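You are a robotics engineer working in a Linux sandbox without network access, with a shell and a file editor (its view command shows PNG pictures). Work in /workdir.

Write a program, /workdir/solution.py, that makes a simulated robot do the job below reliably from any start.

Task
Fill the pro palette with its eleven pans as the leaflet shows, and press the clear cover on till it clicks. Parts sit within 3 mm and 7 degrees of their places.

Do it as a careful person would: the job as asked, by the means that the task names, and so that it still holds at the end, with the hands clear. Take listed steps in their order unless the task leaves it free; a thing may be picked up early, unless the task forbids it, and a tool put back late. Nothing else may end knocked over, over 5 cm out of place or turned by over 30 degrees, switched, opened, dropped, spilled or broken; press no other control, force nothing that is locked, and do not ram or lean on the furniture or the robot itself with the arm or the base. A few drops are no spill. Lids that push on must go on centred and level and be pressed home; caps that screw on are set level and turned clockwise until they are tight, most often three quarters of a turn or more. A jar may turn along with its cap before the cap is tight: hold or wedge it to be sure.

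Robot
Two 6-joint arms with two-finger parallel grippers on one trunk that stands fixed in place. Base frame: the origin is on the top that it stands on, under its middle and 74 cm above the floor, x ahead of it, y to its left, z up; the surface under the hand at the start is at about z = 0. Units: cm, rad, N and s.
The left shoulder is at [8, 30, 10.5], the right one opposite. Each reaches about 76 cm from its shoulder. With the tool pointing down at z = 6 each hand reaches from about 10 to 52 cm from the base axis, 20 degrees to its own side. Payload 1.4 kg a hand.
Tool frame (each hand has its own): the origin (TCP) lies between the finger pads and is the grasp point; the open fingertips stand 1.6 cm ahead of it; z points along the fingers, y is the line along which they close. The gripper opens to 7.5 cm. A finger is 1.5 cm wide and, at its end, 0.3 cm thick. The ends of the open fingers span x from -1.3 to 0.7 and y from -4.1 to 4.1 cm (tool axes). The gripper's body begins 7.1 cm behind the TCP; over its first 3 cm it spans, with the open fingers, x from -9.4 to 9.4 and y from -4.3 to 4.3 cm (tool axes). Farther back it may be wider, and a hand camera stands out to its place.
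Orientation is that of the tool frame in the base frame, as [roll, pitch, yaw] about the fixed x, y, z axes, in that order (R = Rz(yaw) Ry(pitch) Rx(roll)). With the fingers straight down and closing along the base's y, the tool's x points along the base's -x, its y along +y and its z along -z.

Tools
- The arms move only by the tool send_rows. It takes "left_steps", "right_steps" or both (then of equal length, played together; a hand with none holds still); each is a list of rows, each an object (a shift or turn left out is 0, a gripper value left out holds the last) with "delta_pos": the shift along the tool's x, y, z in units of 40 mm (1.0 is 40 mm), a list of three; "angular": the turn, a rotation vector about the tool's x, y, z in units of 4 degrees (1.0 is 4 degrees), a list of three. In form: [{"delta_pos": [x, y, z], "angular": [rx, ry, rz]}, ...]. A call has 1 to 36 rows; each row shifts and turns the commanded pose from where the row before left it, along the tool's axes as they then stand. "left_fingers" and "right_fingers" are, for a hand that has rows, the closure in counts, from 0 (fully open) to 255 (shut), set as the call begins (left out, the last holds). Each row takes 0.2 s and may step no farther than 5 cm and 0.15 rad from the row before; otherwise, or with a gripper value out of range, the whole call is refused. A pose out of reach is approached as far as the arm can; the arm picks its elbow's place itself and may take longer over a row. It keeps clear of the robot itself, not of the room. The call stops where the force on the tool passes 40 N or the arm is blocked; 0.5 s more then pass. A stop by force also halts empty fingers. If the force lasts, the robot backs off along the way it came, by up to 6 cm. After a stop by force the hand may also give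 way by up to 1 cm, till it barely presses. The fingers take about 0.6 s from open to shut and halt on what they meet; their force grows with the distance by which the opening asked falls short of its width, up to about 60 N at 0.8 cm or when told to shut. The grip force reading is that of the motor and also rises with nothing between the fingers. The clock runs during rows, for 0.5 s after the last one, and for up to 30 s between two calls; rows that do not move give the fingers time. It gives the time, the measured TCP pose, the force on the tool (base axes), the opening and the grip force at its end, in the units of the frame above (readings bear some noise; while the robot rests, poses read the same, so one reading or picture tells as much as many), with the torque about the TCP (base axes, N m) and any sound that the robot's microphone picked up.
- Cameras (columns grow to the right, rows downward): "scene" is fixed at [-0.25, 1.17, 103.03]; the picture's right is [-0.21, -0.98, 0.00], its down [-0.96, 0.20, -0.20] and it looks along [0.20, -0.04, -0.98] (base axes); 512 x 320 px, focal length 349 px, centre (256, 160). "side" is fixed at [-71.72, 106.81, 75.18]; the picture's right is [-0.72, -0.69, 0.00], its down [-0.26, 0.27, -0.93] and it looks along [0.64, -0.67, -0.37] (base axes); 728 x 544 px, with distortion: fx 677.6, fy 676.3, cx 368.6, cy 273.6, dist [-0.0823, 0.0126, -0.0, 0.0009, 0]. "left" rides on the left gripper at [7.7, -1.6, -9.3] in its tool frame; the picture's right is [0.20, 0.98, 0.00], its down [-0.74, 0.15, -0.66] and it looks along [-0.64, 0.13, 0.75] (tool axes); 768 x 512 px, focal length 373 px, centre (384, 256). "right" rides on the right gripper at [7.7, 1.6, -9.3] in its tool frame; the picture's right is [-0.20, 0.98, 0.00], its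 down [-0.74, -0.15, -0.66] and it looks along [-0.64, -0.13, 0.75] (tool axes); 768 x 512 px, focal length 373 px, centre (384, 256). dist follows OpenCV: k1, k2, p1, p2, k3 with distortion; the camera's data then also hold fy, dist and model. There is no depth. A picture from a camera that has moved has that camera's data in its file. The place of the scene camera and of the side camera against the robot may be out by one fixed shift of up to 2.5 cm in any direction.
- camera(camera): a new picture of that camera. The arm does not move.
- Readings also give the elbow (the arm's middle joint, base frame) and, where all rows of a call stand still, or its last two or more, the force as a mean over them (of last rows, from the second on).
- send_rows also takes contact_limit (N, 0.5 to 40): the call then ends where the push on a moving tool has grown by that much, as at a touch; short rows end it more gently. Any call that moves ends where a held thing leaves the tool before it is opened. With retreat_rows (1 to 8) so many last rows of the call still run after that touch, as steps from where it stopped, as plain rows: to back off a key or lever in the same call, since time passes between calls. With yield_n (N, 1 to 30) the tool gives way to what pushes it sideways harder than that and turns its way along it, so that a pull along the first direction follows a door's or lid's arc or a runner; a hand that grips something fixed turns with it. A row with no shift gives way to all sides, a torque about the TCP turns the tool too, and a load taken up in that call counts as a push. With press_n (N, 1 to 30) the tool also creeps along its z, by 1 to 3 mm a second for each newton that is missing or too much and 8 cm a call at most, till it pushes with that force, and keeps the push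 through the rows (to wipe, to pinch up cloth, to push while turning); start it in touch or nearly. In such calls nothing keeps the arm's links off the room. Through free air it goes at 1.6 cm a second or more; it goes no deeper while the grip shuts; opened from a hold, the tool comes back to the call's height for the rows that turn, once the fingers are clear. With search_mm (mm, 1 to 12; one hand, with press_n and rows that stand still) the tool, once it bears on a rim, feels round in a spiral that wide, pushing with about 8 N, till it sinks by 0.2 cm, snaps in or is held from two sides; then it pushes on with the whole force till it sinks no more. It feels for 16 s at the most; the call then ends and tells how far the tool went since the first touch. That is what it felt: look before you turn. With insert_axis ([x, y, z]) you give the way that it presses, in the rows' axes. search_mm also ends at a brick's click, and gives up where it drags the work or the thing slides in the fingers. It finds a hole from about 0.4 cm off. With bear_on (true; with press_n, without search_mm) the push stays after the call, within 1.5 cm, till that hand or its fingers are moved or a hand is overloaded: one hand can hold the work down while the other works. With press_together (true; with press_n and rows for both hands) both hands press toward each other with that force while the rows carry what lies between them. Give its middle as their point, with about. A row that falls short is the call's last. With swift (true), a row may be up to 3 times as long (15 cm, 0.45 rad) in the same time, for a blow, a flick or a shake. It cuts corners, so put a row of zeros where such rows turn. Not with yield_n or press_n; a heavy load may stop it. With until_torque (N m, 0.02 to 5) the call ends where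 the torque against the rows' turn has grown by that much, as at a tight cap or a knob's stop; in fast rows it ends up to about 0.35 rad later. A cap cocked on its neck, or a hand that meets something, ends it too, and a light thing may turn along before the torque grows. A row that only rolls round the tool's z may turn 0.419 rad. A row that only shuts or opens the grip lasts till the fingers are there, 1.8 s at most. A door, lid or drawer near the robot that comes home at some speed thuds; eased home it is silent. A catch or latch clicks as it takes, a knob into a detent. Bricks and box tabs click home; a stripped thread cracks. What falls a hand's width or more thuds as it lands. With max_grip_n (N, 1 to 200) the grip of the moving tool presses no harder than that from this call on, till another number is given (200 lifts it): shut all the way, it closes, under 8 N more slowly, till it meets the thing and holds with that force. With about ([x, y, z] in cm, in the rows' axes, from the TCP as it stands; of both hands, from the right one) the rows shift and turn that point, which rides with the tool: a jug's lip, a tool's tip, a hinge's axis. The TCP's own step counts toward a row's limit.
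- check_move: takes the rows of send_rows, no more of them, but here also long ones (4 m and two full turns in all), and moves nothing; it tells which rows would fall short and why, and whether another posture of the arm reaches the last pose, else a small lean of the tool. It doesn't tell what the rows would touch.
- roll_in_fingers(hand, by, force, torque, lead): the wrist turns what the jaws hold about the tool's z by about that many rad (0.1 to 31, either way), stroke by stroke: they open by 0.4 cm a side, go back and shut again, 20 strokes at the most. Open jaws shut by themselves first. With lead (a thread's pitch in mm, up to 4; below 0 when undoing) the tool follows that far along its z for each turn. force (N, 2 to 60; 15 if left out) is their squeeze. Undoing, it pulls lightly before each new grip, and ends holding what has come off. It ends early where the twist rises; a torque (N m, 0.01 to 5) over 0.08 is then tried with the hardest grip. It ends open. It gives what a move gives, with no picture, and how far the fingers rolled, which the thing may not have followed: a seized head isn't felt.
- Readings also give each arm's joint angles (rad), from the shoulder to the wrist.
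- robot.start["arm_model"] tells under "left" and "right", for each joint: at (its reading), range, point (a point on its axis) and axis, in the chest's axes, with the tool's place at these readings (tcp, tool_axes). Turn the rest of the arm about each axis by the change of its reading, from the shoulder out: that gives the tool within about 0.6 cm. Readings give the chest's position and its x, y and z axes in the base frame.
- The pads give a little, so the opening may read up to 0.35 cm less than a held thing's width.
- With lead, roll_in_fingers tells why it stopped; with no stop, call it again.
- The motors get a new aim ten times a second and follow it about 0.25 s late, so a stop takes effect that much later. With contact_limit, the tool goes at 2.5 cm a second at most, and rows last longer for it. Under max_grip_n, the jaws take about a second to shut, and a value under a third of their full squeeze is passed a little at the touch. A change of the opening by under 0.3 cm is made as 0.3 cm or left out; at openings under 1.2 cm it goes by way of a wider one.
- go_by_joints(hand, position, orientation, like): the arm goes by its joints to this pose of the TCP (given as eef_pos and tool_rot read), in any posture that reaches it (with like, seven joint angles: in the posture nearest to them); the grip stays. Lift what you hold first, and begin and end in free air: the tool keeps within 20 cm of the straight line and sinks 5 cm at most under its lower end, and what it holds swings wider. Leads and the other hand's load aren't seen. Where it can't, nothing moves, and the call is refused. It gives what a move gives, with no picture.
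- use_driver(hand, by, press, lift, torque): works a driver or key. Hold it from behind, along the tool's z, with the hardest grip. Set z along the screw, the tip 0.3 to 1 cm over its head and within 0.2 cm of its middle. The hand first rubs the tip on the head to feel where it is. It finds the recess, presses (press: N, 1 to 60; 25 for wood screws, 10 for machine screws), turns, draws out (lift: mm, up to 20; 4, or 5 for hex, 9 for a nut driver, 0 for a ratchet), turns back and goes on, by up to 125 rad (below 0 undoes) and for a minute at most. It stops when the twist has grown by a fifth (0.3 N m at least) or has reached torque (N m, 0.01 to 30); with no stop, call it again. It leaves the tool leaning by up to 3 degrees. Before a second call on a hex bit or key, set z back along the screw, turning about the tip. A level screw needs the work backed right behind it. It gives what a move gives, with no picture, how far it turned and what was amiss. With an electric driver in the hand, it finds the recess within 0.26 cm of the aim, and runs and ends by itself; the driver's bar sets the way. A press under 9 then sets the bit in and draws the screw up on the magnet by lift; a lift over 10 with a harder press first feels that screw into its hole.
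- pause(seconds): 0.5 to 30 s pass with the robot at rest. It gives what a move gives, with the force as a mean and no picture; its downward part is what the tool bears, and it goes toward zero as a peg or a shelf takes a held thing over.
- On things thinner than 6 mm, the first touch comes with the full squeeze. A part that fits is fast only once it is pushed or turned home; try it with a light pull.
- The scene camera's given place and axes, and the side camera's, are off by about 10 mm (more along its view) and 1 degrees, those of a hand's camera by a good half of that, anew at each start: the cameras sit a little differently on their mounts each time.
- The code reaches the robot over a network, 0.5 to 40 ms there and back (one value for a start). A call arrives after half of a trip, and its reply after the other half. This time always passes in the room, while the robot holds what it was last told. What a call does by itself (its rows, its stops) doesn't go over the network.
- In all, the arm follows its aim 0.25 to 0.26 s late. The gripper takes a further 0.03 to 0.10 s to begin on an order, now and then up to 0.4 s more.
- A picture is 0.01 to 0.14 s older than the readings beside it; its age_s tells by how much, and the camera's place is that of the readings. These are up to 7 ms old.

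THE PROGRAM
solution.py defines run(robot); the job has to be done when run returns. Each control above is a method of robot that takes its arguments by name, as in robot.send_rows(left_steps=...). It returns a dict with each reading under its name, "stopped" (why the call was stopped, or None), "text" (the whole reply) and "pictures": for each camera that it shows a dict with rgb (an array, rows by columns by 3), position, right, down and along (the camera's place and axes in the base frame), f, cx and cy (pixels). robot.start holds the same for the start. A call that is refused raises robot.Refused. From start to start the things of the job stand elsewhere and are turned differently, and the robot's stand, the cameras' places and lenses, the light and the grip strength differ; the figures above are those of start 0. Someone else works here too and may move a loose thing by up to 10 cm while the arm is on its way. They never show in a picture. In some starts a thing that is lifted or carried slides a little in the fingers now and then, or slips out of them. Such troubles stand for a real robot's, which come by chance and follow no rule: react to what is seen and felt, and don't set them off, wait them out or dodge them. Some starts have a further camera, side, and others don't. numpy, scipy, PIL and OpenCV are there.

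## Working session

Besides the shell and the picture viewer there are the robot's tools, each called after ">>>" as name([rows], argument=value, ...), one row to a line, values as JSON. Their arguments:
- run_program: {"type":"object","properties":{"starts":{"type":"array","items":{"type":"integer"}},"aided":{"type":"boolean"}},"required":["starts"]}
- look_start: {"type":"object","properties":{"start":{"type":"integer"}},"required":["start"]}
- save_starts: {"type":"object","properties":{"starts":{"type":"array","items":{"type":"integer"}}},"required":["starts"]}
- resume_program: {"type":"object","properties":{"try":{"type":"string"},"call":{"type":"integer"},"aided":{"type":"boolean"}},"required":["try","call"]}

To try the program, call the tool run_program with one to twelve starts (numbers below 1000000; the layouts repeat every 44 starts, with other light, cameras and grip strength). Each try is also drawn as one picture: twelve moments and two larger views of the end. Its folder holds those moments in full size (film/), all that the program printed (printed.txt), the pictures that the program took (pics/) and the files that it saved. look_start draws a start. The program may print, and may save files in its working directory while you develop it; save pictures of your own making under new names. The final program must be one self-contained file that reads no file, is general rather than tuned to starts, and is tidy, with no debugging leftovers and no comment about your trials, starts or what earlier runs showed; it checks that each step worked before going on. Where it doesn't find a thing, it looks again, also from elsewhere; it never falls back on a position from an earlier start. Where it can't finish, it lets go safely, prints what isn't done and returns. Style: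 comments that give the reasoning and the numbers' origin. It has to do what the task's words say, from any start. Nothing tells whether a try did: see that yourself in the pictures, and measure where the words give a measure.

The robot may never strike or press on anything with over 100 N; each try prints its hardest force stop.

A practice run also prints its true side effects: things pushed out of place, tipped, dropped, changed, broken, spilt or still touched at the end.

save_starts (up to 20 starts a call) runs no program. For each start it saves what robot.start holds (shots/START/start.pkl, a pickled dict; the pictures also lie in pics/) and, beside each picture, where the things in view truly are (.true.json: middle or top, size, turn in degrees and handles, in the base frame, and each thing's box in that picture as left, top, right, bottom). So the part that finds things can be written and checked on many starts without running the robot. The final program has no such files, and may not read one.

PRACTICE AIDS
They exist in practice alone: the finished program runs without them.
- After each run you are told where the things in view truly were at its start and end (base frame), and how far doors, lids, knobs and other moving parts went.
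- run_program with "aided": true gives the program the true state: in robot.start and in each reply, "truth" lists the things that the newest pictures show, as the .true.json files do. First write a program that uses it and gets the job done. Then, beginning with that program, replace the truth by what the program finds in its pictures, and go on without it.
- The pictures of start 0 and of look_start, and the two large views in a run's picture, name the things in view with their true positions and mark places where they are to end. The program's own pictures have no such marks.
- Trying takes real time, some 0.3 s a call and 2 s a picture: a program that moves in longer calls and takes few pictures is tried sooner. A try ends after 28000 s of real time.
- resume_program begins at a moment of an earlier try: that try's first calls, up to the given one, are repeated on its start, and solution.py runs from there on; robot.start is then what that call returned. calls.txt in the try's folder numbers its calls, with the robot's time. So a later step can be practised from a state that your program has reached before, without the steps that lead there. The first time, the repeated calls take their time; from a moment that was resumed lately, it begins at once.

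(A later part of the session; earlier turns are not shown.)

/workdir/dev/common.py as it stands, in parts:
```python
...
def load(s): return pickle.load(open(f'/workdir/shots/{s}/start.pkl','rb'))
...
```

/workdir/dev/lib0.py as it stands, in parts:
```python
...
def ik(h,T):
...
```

>>> run_program(starts=[0,5])

```text
start 0: the program ran to its end; ended at 53 s after 64 calls; force stops 0; side effects: none; picture: runs/008_start0/film.png
truly, at the start (base frame, cm): face powder pan middle [42.9, -3.7, 1.5], turned 77.0 degrees; contour pan middle [30.9, -3.7, 1.5], turned 144.0 degrees; highlighter pan middle [38.2, -20.9, 1.5], turned -17.0 degrees; red lip pan middle [15.5, 11.1, 0.7], turned -119.0 degrees; pink lip pan middle [44.6, -31.3, 1.5], turned -70.0 degrees; orange lip pan middle [23.5, -0.8, 1.5], turned -67.0 degrees; teal shadow pan middle [36.6, 16.5, 0.7], turned 113.0 degrees; purple shadow pan middle [55.7, 4.2, 0.7], turned -41.0 degrees; green shadow pan middle [21.3, 5.7, 1.5], turned 70.0 degrees; blue shadow pan middle [27.4, 13.9, 0.7], turned 90.0 degrees; yellow shadow pan middle [39.7, -14.9, 1.5], turned 11.0 degrees; palette cover middle [27.7, -45.2, 2.5], turned -136.0 degrees; beige work board middle [31.6, -20.5, 0.7], turned -90.0 degrees; pro palette middle [26.6, -20.5, 1.8], turned -90.0 degrees; palette leaflet middle [59.2, -23.4, 13.3], turned -93.0 degrees; guide ring middle [34.6, 22.8, -32.2], turned -90.0 degrees
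truly, at the end (base frame, cm): face powder pan middle [42.9, -3.7, 1.5], turned 77.0 degrees; contour pan middle [30.9, -3.7, 1.5], turned 144.0 degrees; highlighter pan middle [38.2, -20.9, 1.5], turned -17.0 degrees; red lip pan middle [15.5, 11.1, 0.7], turned -119.0 degrees; pink lip pan middle [44.6, -31.3, 1.5], turned -70.0 degrees; orange lip pan middle [23.5, -0.8, 1.5], turned -67.0 degrees; teal shadow pan middle [36.6, 16.5, 0.7], turned 113.0 degrees; purple shadow pan middle [55.7, 4.2, 0.7], turned -41.0 degrees; green shadow pan middle [21.3, 5.7, 1.5], turned 70.0 degrees; blue shadow pan middle [27.4, 13.9, 0.7], turned 90.0 degrees; yellow shadow pan middle [39.7, -14.9, 1.5], turned 11.0 degrees; palette cover middle [27.7, -45.2, 2.5], turned -136.0 degrees; pro palette middle [26.6, -20.5, 1.8], turned -90.0 degrees; beige work board middle [31.6, -20.5, 0.7], turned -90.0 degrees; palette leaflet middle [59.2, -23.4, 13.3], turned -93.0 degrees; guide ring middle [34.6, 22.8, -32.2], turned -90.0 degrees

start 5: the program ran to its end; ended at 53 s after 64 calls; force stops 0; side effects: none; picture: runs/008_start5/film.png
truly, at the start (base frame, cm): face powder pan middle [40.7, -0.5, 1.5], turned 155.0 degrees; contour pan middle [55.7, 12.6, 0.7], turned -67.0 degrees; highlighter pan middle [37.6, -8.7, 1.5], turned -13.0 degrees; red lip pan middle [33.7, 2.6, 1.5], turned 145.0 degrees; pink lip pan middle [44.4, -10.7, 1.5], turned 112.0 degrees; orange lip pan middle [26.3, 13.9, 1.5], turned 123.0 degrees; teal shadow pan middle [34.8, 27.9, 0.7], turned -26.0 degrees; purple shadow pan middle [3.1, 16.4, 0.7], turned 42.0 degrees; green shadow pan middle [9.4, 6.7, 0.7], turned 120.0 degrees; blue shadow pan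 middle [19.3, 24.7, 0.7], turned -77.0 degrees; yellow shadow pan middle [29.4, 25.4, 0.7], turned 155.0 degrees; palette cover middle [29.9, -33.4, 2.5], turned 94.0 degrees; beige work board middle [31.6, -10.5, 0.7], turned -90.0 degrees; palette leaflet middle [59.3, -13.4, 13.3], turned -92.0 degrees; pro palette middle [26.6, -10.5, 1.8], turned -90.0 degrees
truly, at the end (base frame, cm): face powder pan middle [40.7, -0.5, 1.5], turned 155.0 degrees; contour pan middle [55.7, 12.6, 0.7], turned -67.0 degrees; highlighter pan middle [37.6, -8.7, 1.5], turned -13.0 degrees; red lip pan middle [33.7, 2.6, 1.5], turned 145.0 degrees; pink lip pan middle [44.4, -10.7, 1.5], turned 112.0 degrees; orange lip pan middle [26.3, 13.9, 1.5], turned 123.0 degrees; teal shadow pan middle [34.8, 27.9, 0.7], turned -26.0 degrees; purple shadow pan middle [3.1, 16.4, 0.7], turned 42.0 degrees; green shadow pan middle [9.4, 6.7, 0.7], turned 120.0 degrees; blue shadow pan middle [19.3, 24.7, 0.7], turned -77.0 degrees; yellow shadow pan middle [29.4, 25.4, 0.7], turned 155.0 degrees; palette cover middle [29.9, -33.4, 2.5], turned 94.0 degrees; pro palette middle [26.6, -10.5, 1.8], turned -90.0 degrees; beige work board middle [31.6, -10.5, 0.7], turned -90.0 degrees; palette leaflet middle [59.3, -13.4, 13.3], turned -92.0 degrees
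```

```bash
cd /workdir/dev; python3 - <<'E'
from lib0 import *
for s in (0,5):
    L=pickle.load(open(f'../runs/008_start{s}/log.pkl','rb'));q0=L[0][1]
    for t,c,q,T,cl,f in L:
        qq=(q+ik('right',T))/2
        print(f'{t:6s}{cl:5.1f}',np.round((c-q0)*1000).astype(int),np.round((q-q0)*1000,1),'lag',np.round((c-q)*1000).astype(int),np.round((ik('right',T)-q)*1000,1) if s==0 else '')
E
```

```text
arrive  1.8 [0 0 0 0 0 0] [ -1.3  13.6  -4.7  20.5  -8.8 -16.8] lag [  1 -14   5 -21   9  17] [-0.6  0.6 -0.7  0.5  0.4 -0.3]
wait    2.5 [0 0 0 0 0 0] [-4.3 13.6 -3.7  5.5 -4.8 -7.8] lag [  4 -14   4  -6   5   8] [ 1.  -0.5  0.9  0.2 -1.3  1.4]
wait    3.2 [0 0 0 0 0 0] [-4.3 13.6 -3.7  5.5 -4.8 -7.8] lag [  4 -14   4  -6   5   8] [ 0.8 -0.1  0.8 -0.2 -1.3  1.2]
wait    4.0 [0 0 0 0 0 0] [-4.3 13.6 -3.7  5.5 -4.8 -7.8] lag [  4 -14   4  -6   5   8] [ 1.  -0.5  1.2 -0.2 -1.3  1.4]
wait    4.7 [0 0 0 0 0 0] [-4.3 13.6 -1.7  5.5 -4.8 -7.8] lag [  4 -14   2  -6   5   8] [ 0.7 -0.6 -0.6 -0.2 -1.3  1.1]
wait5  10.2 [0 0 0 0 0 0] [-4.3 11.6 -1.7  5.5 -4.8 -7.8] lag [  4 -12   2  -6   5   8] [ 0.8  0.3  1.  -0.7 -1.3  1.2]
ramp   10.9 [ 3  5 -5  6  6 10] [ 0.7 11.6 -1.7  5.5 -4.8 -2.8] lag [ 2 -7 -3  0 11 13] [-0.6  0.5  1.2 -0.5  0.8 -0.2]
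ramp   11.7 [  6  10 -10  12  12  20] [ 0.7 13.6 -1.7  5.5  2.2  9.2] lag [ 5 -4 -8  6 10 11] [-0.4 -1.   0.4  0.6  0.6 -0.1]
ramp   12.4 [  9  15 -15  18  18  30] [ 2.7 13.6 -1.7  6.5  5.2 16.2] lag [  6   1 -13  11  13  14] [ 0.9 -1.4  0.8 -0.3  0.6 -0.7]
ramp   13.2 [ 12  20 -20  24  24  40] [ 5.7 13.6 -1.7 15.5 16.2 23.2] lag [  6   6 -18   8   8  17] [ 0.3 -0.5 -1.   0.8 -0.8  0.7]
ramp   13.9 [ 15  25 -25  30  30  50] [ 7.7 13.6 -4.7 19.5 17.2 39.2] lag [  7  11 -20  10  13  11] [ 1.   0.4 -0.9  0.4  1.5  1.4]
ramp   14.7 [ 18  30 -30  36  36  60] [ 14.7  13.6 -10.7  24.5  26.2  49.2] lag [  3  16 -19  11  10  11] [-1.3  0.9 -1.6  1.1 -0.2  1.1]
ramp   15.4 [ 21  35 -35  42  42  70] [ 16.7  18.6 -18.7  31.5  29.2  56.2] lag [  4  16 -16  10  13  14] [-0.   0.6 -0.5  1.6  2.2  2.5]
ramp   16.2 [ 24  40 -40  48  48  80] [ 17.7  25.6 -24.7  38.5  35.2  67.2] lag [  6  14 -15   9  13  13] [ 1.1  1.8 -0.9  1.6 -0.7 -1.4]
ramp   16.9 [ 21  35 -35  42  42  70] [ 19.7  25.6 -24.7  38.5  38.2  70.2] lag [  1   9 -10   3   4   0] [ 1.   1.1 -0.3  1.4  0.6 -0.5]
ramp   17.7 [ 18  30 -30  36  36  60] [ 19.7  25.6 -24.7  38.5  38.2  69.2] lag [-2  4 -5 -3 -2 -9] [ 0.2  1.  -0.6  1.8  0.6 -0.2]
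ramp   18.4 [ 15  25 -25  30  30  50] [ 17.7  25.6 -24.7  38.5  38.2  65.2] lag [ -3  -1   0  -9  -8 -15] [ 0.9  1.  -0.6  1.1 -1.2  0.4]
ramp   19.1 [ 12  20 -20  24  24  40] [ 16.7  25.6 -24.7  38.5  35.2  53.2] lag [ -5  -6   5 -15 -11 -13] [-0.5  0.6  0.  -0.7 -0.5  0. ]
ramp   19.9 [  9  15 -15  18  18  30] [ 16.7  25.6 -24.7  26.5  31.2  42.2] lag [ -8 -11  10  -9 -13 -12] [-1.2  0.8 -0.3  1.3 -0.2 -0.7]
ramp   20.6 [  6  10 -10  12  12  20] [ 14.7  25.6 -24.7  24.5  28.2  35.2] lag [ -9 -16  15 -13 -16 -15] [ 0.4 -0.3  0.5  1.2 -0.5  0.8]
ramp   21.3 [ 3  5 -5  6  6 10] [  9.7  25.6 -20.7  19.5  17.2  27.2] lag [ -7 -21  16 -14 -11 -17] [ 1.1 -0.1 -1.   0.3  1.2  0.5]
ramp   22.0 [0 0 0 0 0 0] [  7.7  15.6 -10.7  10.5  14.2  13.2] lag [ -8 -16  11 -11 -14 -13] [ 1.  -0.7  1.4 -1.5 -0.2 -0.6]
ramp   22.8 [ -3  -5   5  -6  -6 -10] [ 2.7 15.6 -8.7  6.5  5.2  4.2] lag [ -6 -21  14 -13 -11 -14] [-0.4 -1.3  0.8 -0.9  0.3 -0. ]
ramp   23.5 [ -6 -10  10 -12 -12 -20] [ 0.7 11.6 -3.7 -1.5  0.2 -9.8] lag [ -7 -22  14 -11 -12 -10] [ 0.2  0.7 -1.4  1.4 -0.5 -0.4]
ramp   24.2 [ -9 -15  15 -18 -18 -30] [ -1.3   6.6  -1.7  -7.5  -4.8 -16.8] lag [ -8 -22  17 -11 -13 -13] [ 0.   0.3  0.6  0.6  0.4 -0.6]
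ramp   24.9 [-12 -20  20 -24 -24 -40] [ -4.3  -3.4   7.3 -12.5 -10.8 -23.8] lag [ -8 -17  13 -12 -13 -16] [-1.   0.6 -1.8  2.1  0.8 -0.5]
ramp   25.7 [-15 -25  25 -30 -30 -50] [ -4.3 -10.4  14.3 -19.5 -15.8 -33.8] lag [-11 -15  11 -11 -14 -16] [-2.1  1.  -1.5  1.7 -0.8 -1.6]
ramp   26.4 [-18 -30  30 -36 -36 -60] [-15.3 -10.4  16.3 -22.5 -24.8 -47.8] lag [ -3 -20  14 -14 -11 -12] [ 0.4 -0.1 -1.4  2.1  0.2 -0.1]
ramp   27.1 [-21 -35  35 -42 -42 -70] [-16.3 -15.4  19.3 -26.5 -31.8 -60.8] lag [ -5 -20  16 -16 -10  -9] [ 1.  -2.3  0.5  1.3  1.4  0.5]
ramp   27.8 [-24 -40  40 -48 -48 -80] [-22.3 -21.4  24.3 -31.5 -36.8 -68.8] lag [ -2 -19  16 -17 -11 -11] [ 1.7 -0.8 -0.   1.3  0.2 -0.7]
ramp   28.6 [-21 -35  35 -42 -42 -70] [-20.3 -22.4  24.3 -31.5 -36.8 -70.8] lag [ -1 -13  11 -11  -5   1] [ 0.3 -0.4  0.6  1.3  0.2 -0.2]
ramp   29.3 [-18 -30  30 -36 -36 -60] [-16.3 -22.4  24.3 -31.5 -34.8 -68.8] lag [-2 -8  6 -5 -1  9] [-1.  -1.4  1.5  0.5 -0.6  0.5]
ramp   30.0 [-15 -25  25 -30 -30 -50] [-16.3 -22.4  24.3 -31.5 -34.8 -61.8] lag [ 1 -3  1  1  5 12] [-1.  -0.9  1.   0.3 -0.4 -0.5]
ramp   30.7 [-12 -20  20 -24 -24 -40] [-16.3 -21.4  24.3 -29.5 -34.8 -53.8] lag [ 4  1 -4  5 11 14] [-0.8 -0.8 -0.3  0.2 -0.6 -0.3]
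ramp   31.5 [ -9 -15  15 -18 -18 -30] [-15.3 -21.4  24.3 -24.5 -29.8 -47.8] lag [ 6  6 -9  6 12 18] [ 0.6 -1.3  0.6 -1.2 -0.2  2.1]
ramp   32.2 [ -6 -10  10 -12 -12 -20] [-11.3 -21.4  24.3 -19.5 -25.8 -32.8] lag [  5  11 -14   7  14  13] [-1.3 -0.5 -0.8  0.1 -0.3 -0.8]
ramp   32.9 [ -3  -5   5  -6  -6 -10] [ -8.3 -17.4  23.3 -17.5 -17.8 -25.8] lag [  5  12 -18  11  12  16] [-0.7  0.1 -0.2  0.1  0.6 -0.2]
ramp   33.6 [0 0 0 0 0 0] [ -6.3 -10.4  16.3 -10.5 -11.8 -12.8] lag [  6  10 -16  10  12  13] [ 0.1 -1.2 -1.1 -0.1  1.6 -0.5]
ramp   34.4 [ 3  5 -5  6  6 10] [-2.3 -8.4 12.3 -5.5 -4.8 -4.8] lag [  5  13 -17  11  11  15] [ 0.8 -0.5 -0.1  1.   0.4  1.2]
ramp   35.1 [  6  10 -10  12  12  20] [ 0.7 -1.4  5.3  1.5  0.2  4.2] lag [  5  11 -15  10  12  16] [-0.3 -0.1 -1.   1.8 -0.3  0.1]
ramp   35.8 [  9  15 -15  18  18  30] [ 4.7  1.6  3.3  6.5  5.2 20.2] lag [  4  13 -18  11  13  10] [-1.1  0.5 -1.6  2.1 -2.1 -0.7]
ramp   36.5 [ 12  20 -20  24  24  40] [ 7.7  3.6  2.3 10.5 12.2 28.2] lag [  4  16 -22  13  12  12] [-0.1 -1.  -2.4  1.8  1.6  0.3]
ramp   37.3 [ 15  25 -25  30  30  50] [11.7  8.6 -6.7 20.5 17.2 37.2] lag [  3  16 -18   9  13  13] [-1.   1.5 -0.9  1.1 -1.3 -0.6]
ramp   38.0 [ 18  30 -30  36  36  60] [ 12.7  18.6 -17.7  31.5  26.2  48.2] lag [  5  11 -12   4  10  12] [-0.7  0.2  0.4 -0.2 -0.8  0.7]
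ramp   38.7 [ 21  35 -35  42  42  70] [ 17.7  18.6 -17.7  31.5  33.2  58.2] lag [  3  16 -17  10   9  12] [ 0.6  1.8 -0.6  0.6  1.1  0.1]
ramp   39.5 [ 24  40 -40  48  48  80] [ 23.7  24.6 -18.7  34.5  38.2  69.2] lag [  0  15 -21  13  10  11] [-1.3 -1.  -0.8  0.5 -0.6  0.3]
jump   40.2 [ -9 -15  15 -18 -18 -30] [-2.3  4.6 -1.7  3.5  2.2 -4.8] lag [ -7 -20  17 -22 -20 -25] [-0.9  0.9  0.1  0.3 -0.6  0.5]
wait   40.9 [ -9 -15  15 -18 -18 -30] [ -2.3   4.6  -1.7  -5.5  -6.8 -19.8] lag [ -7 -20  17 -13 -11 -10] [-0.1  0.2  1.2 -0.6  0.4  0.3]
jump   41.6 [  9  15 -15  18  18  30] [ 2.7  6.6 -1.7  6.5  3.2 11.2] lag [  6   8 -13  11  15  19] [-0.4 -1.4  0.1  0.2 -0.4 -0. ]
wait   42.4 [  9  15 -15  18  18  30] [ 7.7  6.6 -1.7  8.5 12.2 21.2] lag [  1   8 -13   9   6   9] [-0.4 -0.5 -0.8  1.1  0.1 -0. ]
jump   43.1 [ -9 -15  15 -18 -18 -30] [-1.3  1.6  3.3 -7.5 -3.8 -9.8] lag [ -8 -17  12 -11 -14 -20] [-0.5 -0.2 -0.4  2.2  0.3 -1.1]
wait   43.8 [ -9 -15  15 -18 -18 -30] [ -1.3   1.6   3.3 -10.5  -6.8 -16.8] lag [ -8 -17  12  -8 -11 -13] [ 0.2 -0.3 -0.8  2.1  1.2 -0.4]
jump   44.5 [  9  15 -15  18  18  30] [ 7.7  1.6  2.3  6.5  9.2 16.2] lag [  1  13 -17  11   9  14] [ 0.2  0.9 -0.9  1.3 -1.6 -1.4]
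wait   45.3 [  9  15 -15  18  18  30] [ 7.7  3.6  2.3 10.5 10.2 23.2] lag [  1  11 -17   7   8   7] [ 1.2 -1.6 -0.9  0.3  1.7 -0.4]
jump   46.0 [-12 -20  20 -24 -24 -40] [ -6.3  -0.4   3.3  -8.5 -10.8 -19.8] lag [ -6 -20  17 -16 -13 -20] [ 1.8  0.6 -0.6  0.9  1.1  1.3]
wait   46.7 [-12 -20  20 -24 -24 -40] [ -6.3  -0.4   3.3 -12.5 -13.8 -28.8] lag [ -6 -20  17 -12 -10 -11] [ 1.4 -0.7  0.8  0.8 -0.1  0.9]
jump   47.4 [ 12  20 -20  24  24  40] [ 7.7  6.6 -3.7  8.5 10.2 20.2] lag [  4  13 -16  15  14  20] [ 0.1 -0.1  0.9  1.4 -0.1 -0.4]
wait   48.2 [ 12  20 -20  24  24  40] [ 9.7  8.6 -4.7 17.5 19.2 34.2] lag [  2  11 -15   6   5   6] [-0.1  0.1 -0.5 -0.2 -0.1  1.3]
jump   48.9 [-15 -25  25 -30 -30 -50] [ -8.3  -3.4  12.3 -14.5 -13.8 -26.8] lag [ -7 -22  13 -16 -16 -23] [-0.9 -2.2  0.3  0.7 -0.6  0.6]
wait   49.6 [-15 -25  25 -30 -30 -50] [ -9.3  -5.4  12.3 -20.5 -20.8 -37.8] lag [ -6 -20  13 -10  -9 -12] [ 1.2 -0.4 -0.2 -0.9  1.2  0.6]
jump   50.3 [ 15  25 -25  30  30  50] [11.7  8.6 -4.7 10.5 12.2 27.2] lag [  3  16 -20  19  18  23] [-0.5 -0.2 -0.  -0.9 -0.  -0. ]
wait   51.1 [ 15  25 -25  30  30  50] [11.7 10.6 -6.7 19.5 22.2 44.2] lag [  3  14 -18  10   8   6] [-0.  -1.5  0.3 -0.3 -0.4 -1.6]
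jump   51.8 [0 0 0 0 0 0] [ 7.7  8.6 -4.7  8.5 17.2 25.2] lag [ -8  -9   5  -9 -17 -25] [-0.4  0.1 -1.5  1.8  0.4  1. ]
wait   52.5 [0 0 0 0 0 0] [ 5.7  8.6 -4.7  6.5 12.2 13.2] lag [ -6  -9   5  -7 -12 -13] [ 0.9 -0.6 -1.2  0.6  1.3  0.3]
arrive  1.8 [0 0 0 0 0 0] [ -2.3  17.6 -10.7  26.5  -8.8 -19.8] lag [  2 -18  11 -27   9  20] 
wait    2.5 [0 0 0 0 0 0] [ -1.3  15.6 -10.7  10.5  -6.8  -9.8] lag [  1 -16  11 -11   7  10] 
wait    3.2 [0 0 0 0 0 0] [-1.3 15.6 -8.7 10.5 -6.8 -9.8] lag [  1 -16   9 -11   7  10] 
wait    4.0 [0 0 0 0 0 0] [-1.3 15.6 -8.7 10.5 -6.8 -9.8] lag [  1 -16   9 -11   7  10] 
wait    4.7 [0 0 0 0 0 0] [-1.3 15.6 -8.7 10.5 -6.8 -9.8] lag [  1 -16   9 -11   7  10] 
wait5  10.2 [0 0 0 0 0 0] [-1.3 15.6 -6.7 10.5 -6.8 -9.8] lag [  1 -16   7 -11   7  10] 
ramp   10.9 [ 3  5 -5  6  6 10] [-1.3 15.6 -8.7 10.5 -3.8 -2.8] lag [  4 -11   4  -5  10  13] 
ramp   11.6 [  6  10 -10  12  12  20] [ 5.7 15.6 -8.7 10.5  3.2  7.2] lag [ 0 -6 -1  1  9 13] 
ramp   12.4 [  9  15 -15  18  18  30] [ 5.7 15.6 -8.7 10.5  7.2 16.2] lag [ 3 -1 -6  7 11 14] 
ramp   13.1 [ 12  20 -20  24  24  40] [ 9.7 15.6 -8.7 13.5 16.2 30.2] lag [  2   4 -11  10   8  10] 
ramp   14.0 [ 15  25 -25  30  30  50] [ 14.7  15.6 -10.7  19.5  24.2  39.2] lag [  0   9 -14  10   6  11] 
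ramp   14.7 [ 18  30 -30  36  36  60] [ 14.7  18.6 -13.7  26.5  28.2  49.2] lag [  3  11 -16   9   8  11] 
ramp   15.5 [ 21  35 -35  42  42  70] [ 16.7  25.6 -22.7  31.5  29.2  55.2] lag [  4   9 -12  10  13  15] 
ramp   16.2 [ 24  40 -40  48  48  80] [ 17.7  25.6 -22.7  34.5  38.2  69.2] lag [  6  14 -17  13  10  11] 
ramp   16.9 [ 21  35 -35  42  42  70] [ 17.7  25.6 -22.7  34.5  38.2  69.2] lag [  3   9 -12   7   4   1] 
ramp   17.6 [ 18  30 -30  36  36  60] [ 17.7  25.6 -22.7  34.5  36.2  67.2] lag [ 0  4 -7  1  0 -7] 
ramp   18.4 [ 15  25 -25  30  30  50] [ 16.7  25.6 -22.7  33.5  35.2  63.2] lag [ -2  -1  -2  -4  -5 -13] 
ramp   19.1 [ 12  20 -20  24  24  40] [ 14.7  25.6 -22.7  33.5  33.2  51.2] lag [ -3  -6   3 -10  -9 -11] 
ramp   19.8 [  9  15 -15  18  18  30] [ 12.7  25.6 -22.7  31.5  28.2  41.2] lag [ -4 -11   8 -14 -10 -11] 
ramp   20.5 [  6  10 -10  12  12  20] [ 12.7  25.6 -18.7  20.5  22.2  34.2] lag [ -7 -16   9  -9 -10 -14] 
ramp   21.3 [ 3  5 -5  6  6 10] [  7.7  25.6 -17.7  17.5  16.2  27.2] lag [ -5 -21  13 -12 -10 -17] 
ramp   22.0 [0 0 0 0 0 0] [  7.7  18.6 -13.7  12.5  12.2  14.2] lag [ -8 -19  14 -13 -12 -14] 
ramp   22.7 [ -3  -5   5  -6  -6 -10] [ 4.7 10.6 -4.7  5.5  9.2  7.2] lag [ -8 -16  10 -12 -15 -17] 
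ramp   23.4 [ -6 -10  10 -12 -12 -20] [ 0.7 10.6 -4.7  3.5  0.2 -5.8] lag [ -7 -21  15 -16 -12 -14] 
ramp   24.2 [ -9 -15  15 -18 -18 -30] [ -1.3   3.6   3.3  -5.5  -4.8 -11.8] lag [ -8 -19  12 -13 -13 -18] 
ramp   24.9 [-12 -20  20 -24 -24 -40] [ -1.3  -3.4  12.3 -14.5  -8.8 -23.8] lag [-11 -17   8 -10 -15 -16] 
ramp   25.6 [-15 -25  25 -30 -30 -50] [ -9.3  -7.4  17.3 -17.5 -17.8 -33.8] lag [ -6 -18   8 -13 -12 -16] 
ramp   26.4 [-18 -30  30 -36 -36 -60] [ -9.3 -15.4  23.3 -26.5 -20.8 -44.8] lag [ -9 -15   7 -10 -15 -15] 
ramp   27.1 [-21 -35  35 -42 -42 -70] [ -9.3 -19.4  26.3 -33.5 -25.8 -47.8] lag [-12 -16   9  -9 -16 -22] 
ramp   27.8 [-24 -40  40 -48 -48 -80] [-15.3 -21.4  28.3 -33.5 -34.8 -63.8] lag [ -9 -19  12 -15 -13 -16] 
ramp   28.5 [-21 -35  35 -42 -42 -70] [-16.3 -26.4  28.3 -33.5 -34.8 -67.8] lag [-5 -9  7 -9 -7 -2] 
ramp   29.2 [-18 -30  30 -36 -36 -60] [-15.3 -26.4  28.3 -33.5 -32.8 -65.8] lag [-3 -4  2 -3 -3  6] 
ramp   30.0 [-15 -25  25 -30 -30 -50] [-13.3 -26.4  28.3 -33.5 -32.8 -60.8] lag [-2  1 -3  3  3 11] 
ramp   30.7 [-12 -20  20 -24 -24 -40] [-13.3 -26.4  26.3 -33.5 -32.8 -53.8] lag [ 1  6 -6  9  9 14] 
ramp   31.4 [ -9 -15  15 -18 -18 -30] [-11.3 -26.4  26.3 -27.5 -27.8 -42.8] lag [  2  11 -11   9  10  13] 
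ramp   32.1 [ -6 -10  10 -12 -12 -20] [-11.3 -24.4  26.3 -27.5 -24.8 -33.8] lag [  5  14 -16  15  13  14] 
ramp   32.9 [ -3  -5   5  -6  -6 -10] [ -6.3 -15.4  23.3 -20.5 -11.8 -19.8] lag [  3  10 -18  14   6  10] 
ramp   33.6 [0 0 0 0 0 0] [ -2.3 -10.4  16.3 -15.5  -6.8 -11.8] lag [  2  10 -16  15   7  12] 
ramp   34.3 [ 3  5 -5  6  6 10] [-2.3 -8.4 14.3 -8.5 -1.8 -0.8] lag [  5  13 -19  14   8  11] 
ramp   35.0 [  6  10 -10  12  12  20] [ 0.7 -3.4  7.3 -1.5  2.2  6.2] lag [  5  13 -17  13  10  14] 
ramp   35.8 [  9  15 -15  18  18  30] [ 4.7  1.6  2.3  6.5  7.2 18.2] lag [  4  13 -17  11  11  12] 
ramp   36.6 [ 12  20 -20  24  24  40] [ 5.7  4.6  0.3 10.5 10.2 27.2] lag [  6  15 -20  13  14  13] 
ramp   37.3 [ 15  25 -25  30  30  50] [11.7  8.6 -3.7 13.5 19.2 34.2] lag [  3  16 -21  16  11  16] 
ramp   38.0 [ 18  30 -30  36  36  60] [12.7 11.6 -8.7 22.5 22.2 46.2] lag [  5  18 -21  13  14  14] 
ramp   38.8 [ 21  35 -35  42  42  70] [ 12.7  20.6 -15.7  31.5  29.2  53.2] lag [  8  14 -19  10  13  17] 
ramp   39.5 [ 24  40 -40  48  48  80] [ 17.7  24.6 -20.7  34.5  36.2  63.2] lag [  6  15 -19  13  12  17] 
jump   40.2 [ -9 -15  15 -18 -18 -30] [-4.3  4.6 -3.7  6.5  0.2 -0.8] lag [ -5 -20  19 -25 -18 -29] 
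wait   41.0 [ -9 -15  15 -18 -18 -30] [ -4.3   3.6  -1.7  -3.5  -4.8 -19.8] lag [ -5 -19  17 -15 -13 -10] 
jump   41.7 [  9  15 -15  18  18  30] [ 4.7  3.6 -1.7  3.5  7.2 13.2] lag [  4  11 -13  14  11  17] 
wait   42.4 [  9  15 -15  18  18  30] [ 4.7  3.6 -1.7  8.5  7.2 20.2] lag [  4  11 -13   9  11  10] 
jump   43.1 [ -9 -15  15 -18 -18 -30] [-1.3  1.6  2.3 -5.5  0.2 -5.8] lag [ -8 -17  13 -13 -18 -24] 
wait   43.9 [ -9 -15  15 -18 -18 -30] [ -1.3   1.6   3.3  -8.5  -1.8 -12.8] lag [ -8 -17  12 -10 -16 -17] 
jump   44.6 [  9  15 -15  18  18  30] [ 4.7  1.6  2.3  1.5  7.2 11.2] lag [  4  13 -17  16  11  19] 
wait   45.3 [  9  15 -15  18  18  30] [ 5.7  3.6  0.3  6.5 12.2 21.2] lag [  3  11 -15  11   6   9] 
jump   46.0 [-12 -20  20 -24 -24 -40] [ -1.3   3.6   0.3  -3.5  -6.8 -14.8] lag [-11 -24  20 -21 -17 -25] 
wait   46.8 [-12 -20  20 -24 -24 -40] [ -4.3  -1.4   7.3 -14.5 -11.8 -26.8] lag [ -8 -19  13 -10 -12 -13] 
jump   47.5 [ 12  20 -20  24  24  40] [ 9.7  6.6 -4.7 12.5 10.2 21.2] lag [  2  13 -15  11  14  19] 
wait   48.2 [ 12  20 -20  24  24  40] [ 9.7  6.6 -6.7 17.5 16.2 34.2] lag [  2  13 -13   6   8   6] 
jump   48.9 [-15 -25  25 -30 -30 -50] [ -4.3  -5.4  10.3 -10.5  -8.8 -21.8] lag [-11 -20  15 -20 -21 -28] 
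wait   49.6 [-15 -25  25 -30 -30 -50] [ -4.3  -8.4  16.3 -20.5 -15.8 -33.8] lag [-11 -17   9 -10 -14 -16] 
jump   50.4 [ 15  25 -25  30  30  50] [ 7.7 10.6 -3.7  8.5 12.2 21.2] lag [  7  14 -21  21  18  29] 
wait   51.1 [ 15  25 -25  30  30  50] [ 9.7 10.6 -3.7 13.5 19.2 34.2] lag [  5  14 -21  16  11  16] 
jump   51.8 [0 0 0 0 0 0] [ 4.7 10.6 -3.7 12.5 12.2 16.2] lag [ -5 -11   4 -13 -12 -16] 
wait   52.5 [0 0 0 0 0 0] [ 4.7 10.6 -3.7 10.5 10.2 11.2] lag [ -5 -11   4 -11 -10 -11] 
```

```bash
cd /workdir; ls dev runs | head -80; cat dev/lib0.py; cat dev/common.py
```

```text
dev:
a.png
b.png
ba1.pkl
ba1.py
ba2.pkl
ba2.py
c.png
common.py
e1.py
e2.py
e3.py
fing.pkl
fing.py
fing2.py
kf.py
kin.py
lib0.py
m0.png
m1.png
m2.png
m3.png
mont.py
vis0.py

runs:
004_start0
005_start0
006_start0
007_start0
008_start0
008_start5
import numpy as np, pickle
from scipy.spatial.transform import Rotation as Rot
np.set_printoptions(precision=3,suppress=True,linewidth=170)
SIDE={'left':1.0,'right':-1.0}
QLO=np.array([-2.583,-1.536,0.035,-1.536,0.035,-2.059]);QHI=np.array([3.019,2.059,3.054,1.536,3.107,2.059])
R0=np.array([[0,0,1.],[0,1,0],[-1,0,0]])
def rx(a): c,s=np.cos(a),np.sin(a);return np.array([[1,0,0],[0,c,-s],[0,s,c]])
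def ry(a): c,s=np.cos(a),np.sin(a);return np.array([[c,0,s],[0,1,0],[-s,0,c]])
def rz(a): c,s=np.cos(a),np.sin(a);return np.array([[c,-s,0],[s,c,0],[0,0,1]])
def frame(R=np.eye(3),p=(0,0,0)):
    T=np.eye(4);T[:3,:3]=R;T[:3,3]=p;return T
def inv(T): return frame(T[:3,:3].T,-T[:3,:3].T@T[:3,3])
def chain(h,q):
    s=SIDE[h]
    b=np.array([6,30*s,10.49]);R1=rz(-s*q[0]);p2=b+R1@[2,0,0]
    R2=R1@ry(q[1]);p3=p2+R2@[0,0,26.4]
    R3=R2@ry(q[2]-np.pi/2);p4=p3+R3@[24.5,0,6.0]
    R4=R3@ry(q[3]);p5=p4+R4@[7.4,0,0]
    R5=R4@rz(s*(q[4]-np.pi/2));R6=R5@rx(-s*q[5])
    T=frame(R6@R0,p5+R6@[16.63,0,-4.4])
    return T,np.array([b,p2,p3,p4,p5,p5]),np.array([[0,0,-s],R1[:,1],R1[:,1],R1[:,1],s*R4[:,2],-s*R5[:,0]])
def fk(h,q): return chain(h,q)[0]
def ik(h,T):
    s=SIDE[h];R=T[:3,:3];W=T[:3,3]-16.63*R[:,2]-4.4*R[:,0]-[6,30*s,10.49]
    a=np.arctan2(W[1],W[0]);M=rz(-a)@R@R0.T
    b=np.arcsin(np.clip(M[1,0],-1,1));phi=np.arctan2(-M[2,0],M[0,0]);c=np.arctan2(-M[1,2],M[1,1])
    r=np.hypot(W[0],W[1])-2-7.4*np.cos(phi);z=W[2]+7.4*np.sin(phi)
    L1,L2=26.4,np.hypot(24.5,6);k=(r*r+z*z-L1*L1-L2*L2)/(2*L1*L2)
    if abs(k)>1: return None
    e=np.arccos(k);q2=np.arctan2(r,z)-np.arctan2(L2*np.sin(e),L1+L2*np.cos(e));q3=e+np.arctan2(6,24.5)
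    return np.array([-s*a,q2,q3,phi-q2-q3+np.pi/2,np.pi/2+s*b,-s*c])
def ok(q,m=0.04): return q is not None and (q>QLO+m).all() and (q<QHI-m).all()
def down(yaw=0,pitch=0): return rz(np.radians(yaw))@ry(-np.radians(pitch))@np.diag([-1.,1,-1])
def pose(r,h): return frame(Rot.from_euler('xyz',r[h+'_tool_rot']).as_matrix(),r[h+'_eef_pos'])
def jr(r,h): return np.array(r[h+'_joint angles'])[[0,1,3,4,5,6]]
def row(A,B):
    D=inv(A)@B
    return {'delta_pos':[float(v) for v in D[:3,3]/4],'angular':[float(v) for v in np.degrees(Rot.from_matrix(D[:3,:3]).as_rotvec())/4]}
class Bot:
    def __init__(s,robot):
        s.robot=robot;s.r=robot.start;s.cmd={h:pose(s.r,h) for h in SIDE};s.log=[]
    def send(s,h,Ts,**k):
        for i in range(0,len(Ts),36):
            part=Ts[i:i+36];rows=[row(A,B) for A,B in zip([s.cmd[h]]+part[:-1],part)]
            s.r=s.robot.send_rows(**{h+'_steps':rows},**k);s.cmd[h]=part[-1]
            if 'out of reach' in s.r['text'] or s.r['stopped']: print('!!',[l for l in s.r['text'].split('\n') if 'reach' in l or 'stop' in l],s.r['stopped'])
        return s.r
    def goq(s,h,q,step=3.5,ang=0.13,**k):
        q0=ik(h,s.cmd[h]);n=1
        while True:
            Ts=[fk(h,q0+(q-q0)*t) for t in np.arange(n+1)/n]
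            D=[inv(A)@B for A,B in zip(Ts,Ts[1:])]
            if all(np.linalg.norm(d[:3,3])<step and Rot.from_matrix(d[:3,:3]).magnitude()<ang for d in D): break
            n+=1
        return s.send(h,Ts[1:],**k)
    def go(s,h,p,R,**k):
        q=ik(h,frame(R,p))
        if not ok(q): print('unreachable',h,p,q);return None
        return s.goq(h,q,**k)
    def pic(s,c,tag=''):
        q=s.robot.camera(camera=c)
        s.log.append(dict(cam=c,tag=tag,pic=q['pictures'][c],r={k:v for k,v in s.r.items() if k!='pictures'},cmd=dict(s.cmd)))
        return q['pictures'][c]
    def save(s): pickle.dump(s.log,open('log.pkl','wb'))
import json,pickle,numpy as np
def load(s): return pickle.load(open(f'/workdir/shots/{s}/start.pkl','rb'))
def truth(s):
    T={}
    for c in ['scene','right','left','side']:
        try:
            for t in json.load(open(f'/workdir/shots/{s}/pics/000_{c}.true.json'))['things']: T[t['name']]=t
        except FileNotFoundError: pass
    return T
import cv2
def mont(ims,n,path,scale=1,lab=True):
    ims=[np.ascontiguousarray(i) for i in ims]
    if scale!=1: ims=[cv2.resize(i,None,fx=scale,fy=scale,interpolation=cv2.INTER_AREA if scale<1 else cv2.INTER_CUBIC) for i in ims]
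    H=max(i.shape[0] for i in ims);W=max(i.shape[1] for i in ims)
    ims=[np.pad(i,((0,H-i.shape[0]),(0,W-i.shape[1]),(0,0))) for i in ims]
    if lab:
        for k,i in enumerate(ims): cv2.putText(i,str(k if lab is True else lab[k]),(5,20),0,0.6,(255,0,0),2)
    ims+=[ims[0]*0]*(-len(ims)%n)
    cv2.imwrite(path,np.vstack([np.hstack(ims[i:i+n]) for i in range(0,len(ims),n)])[:,:,::-1])
def runlog(n):
    import glob
    return pickle.load(open(glob.glob(f'/workdir/runs/{n:03d}_*/log.pkl')[0],'rb'))
```

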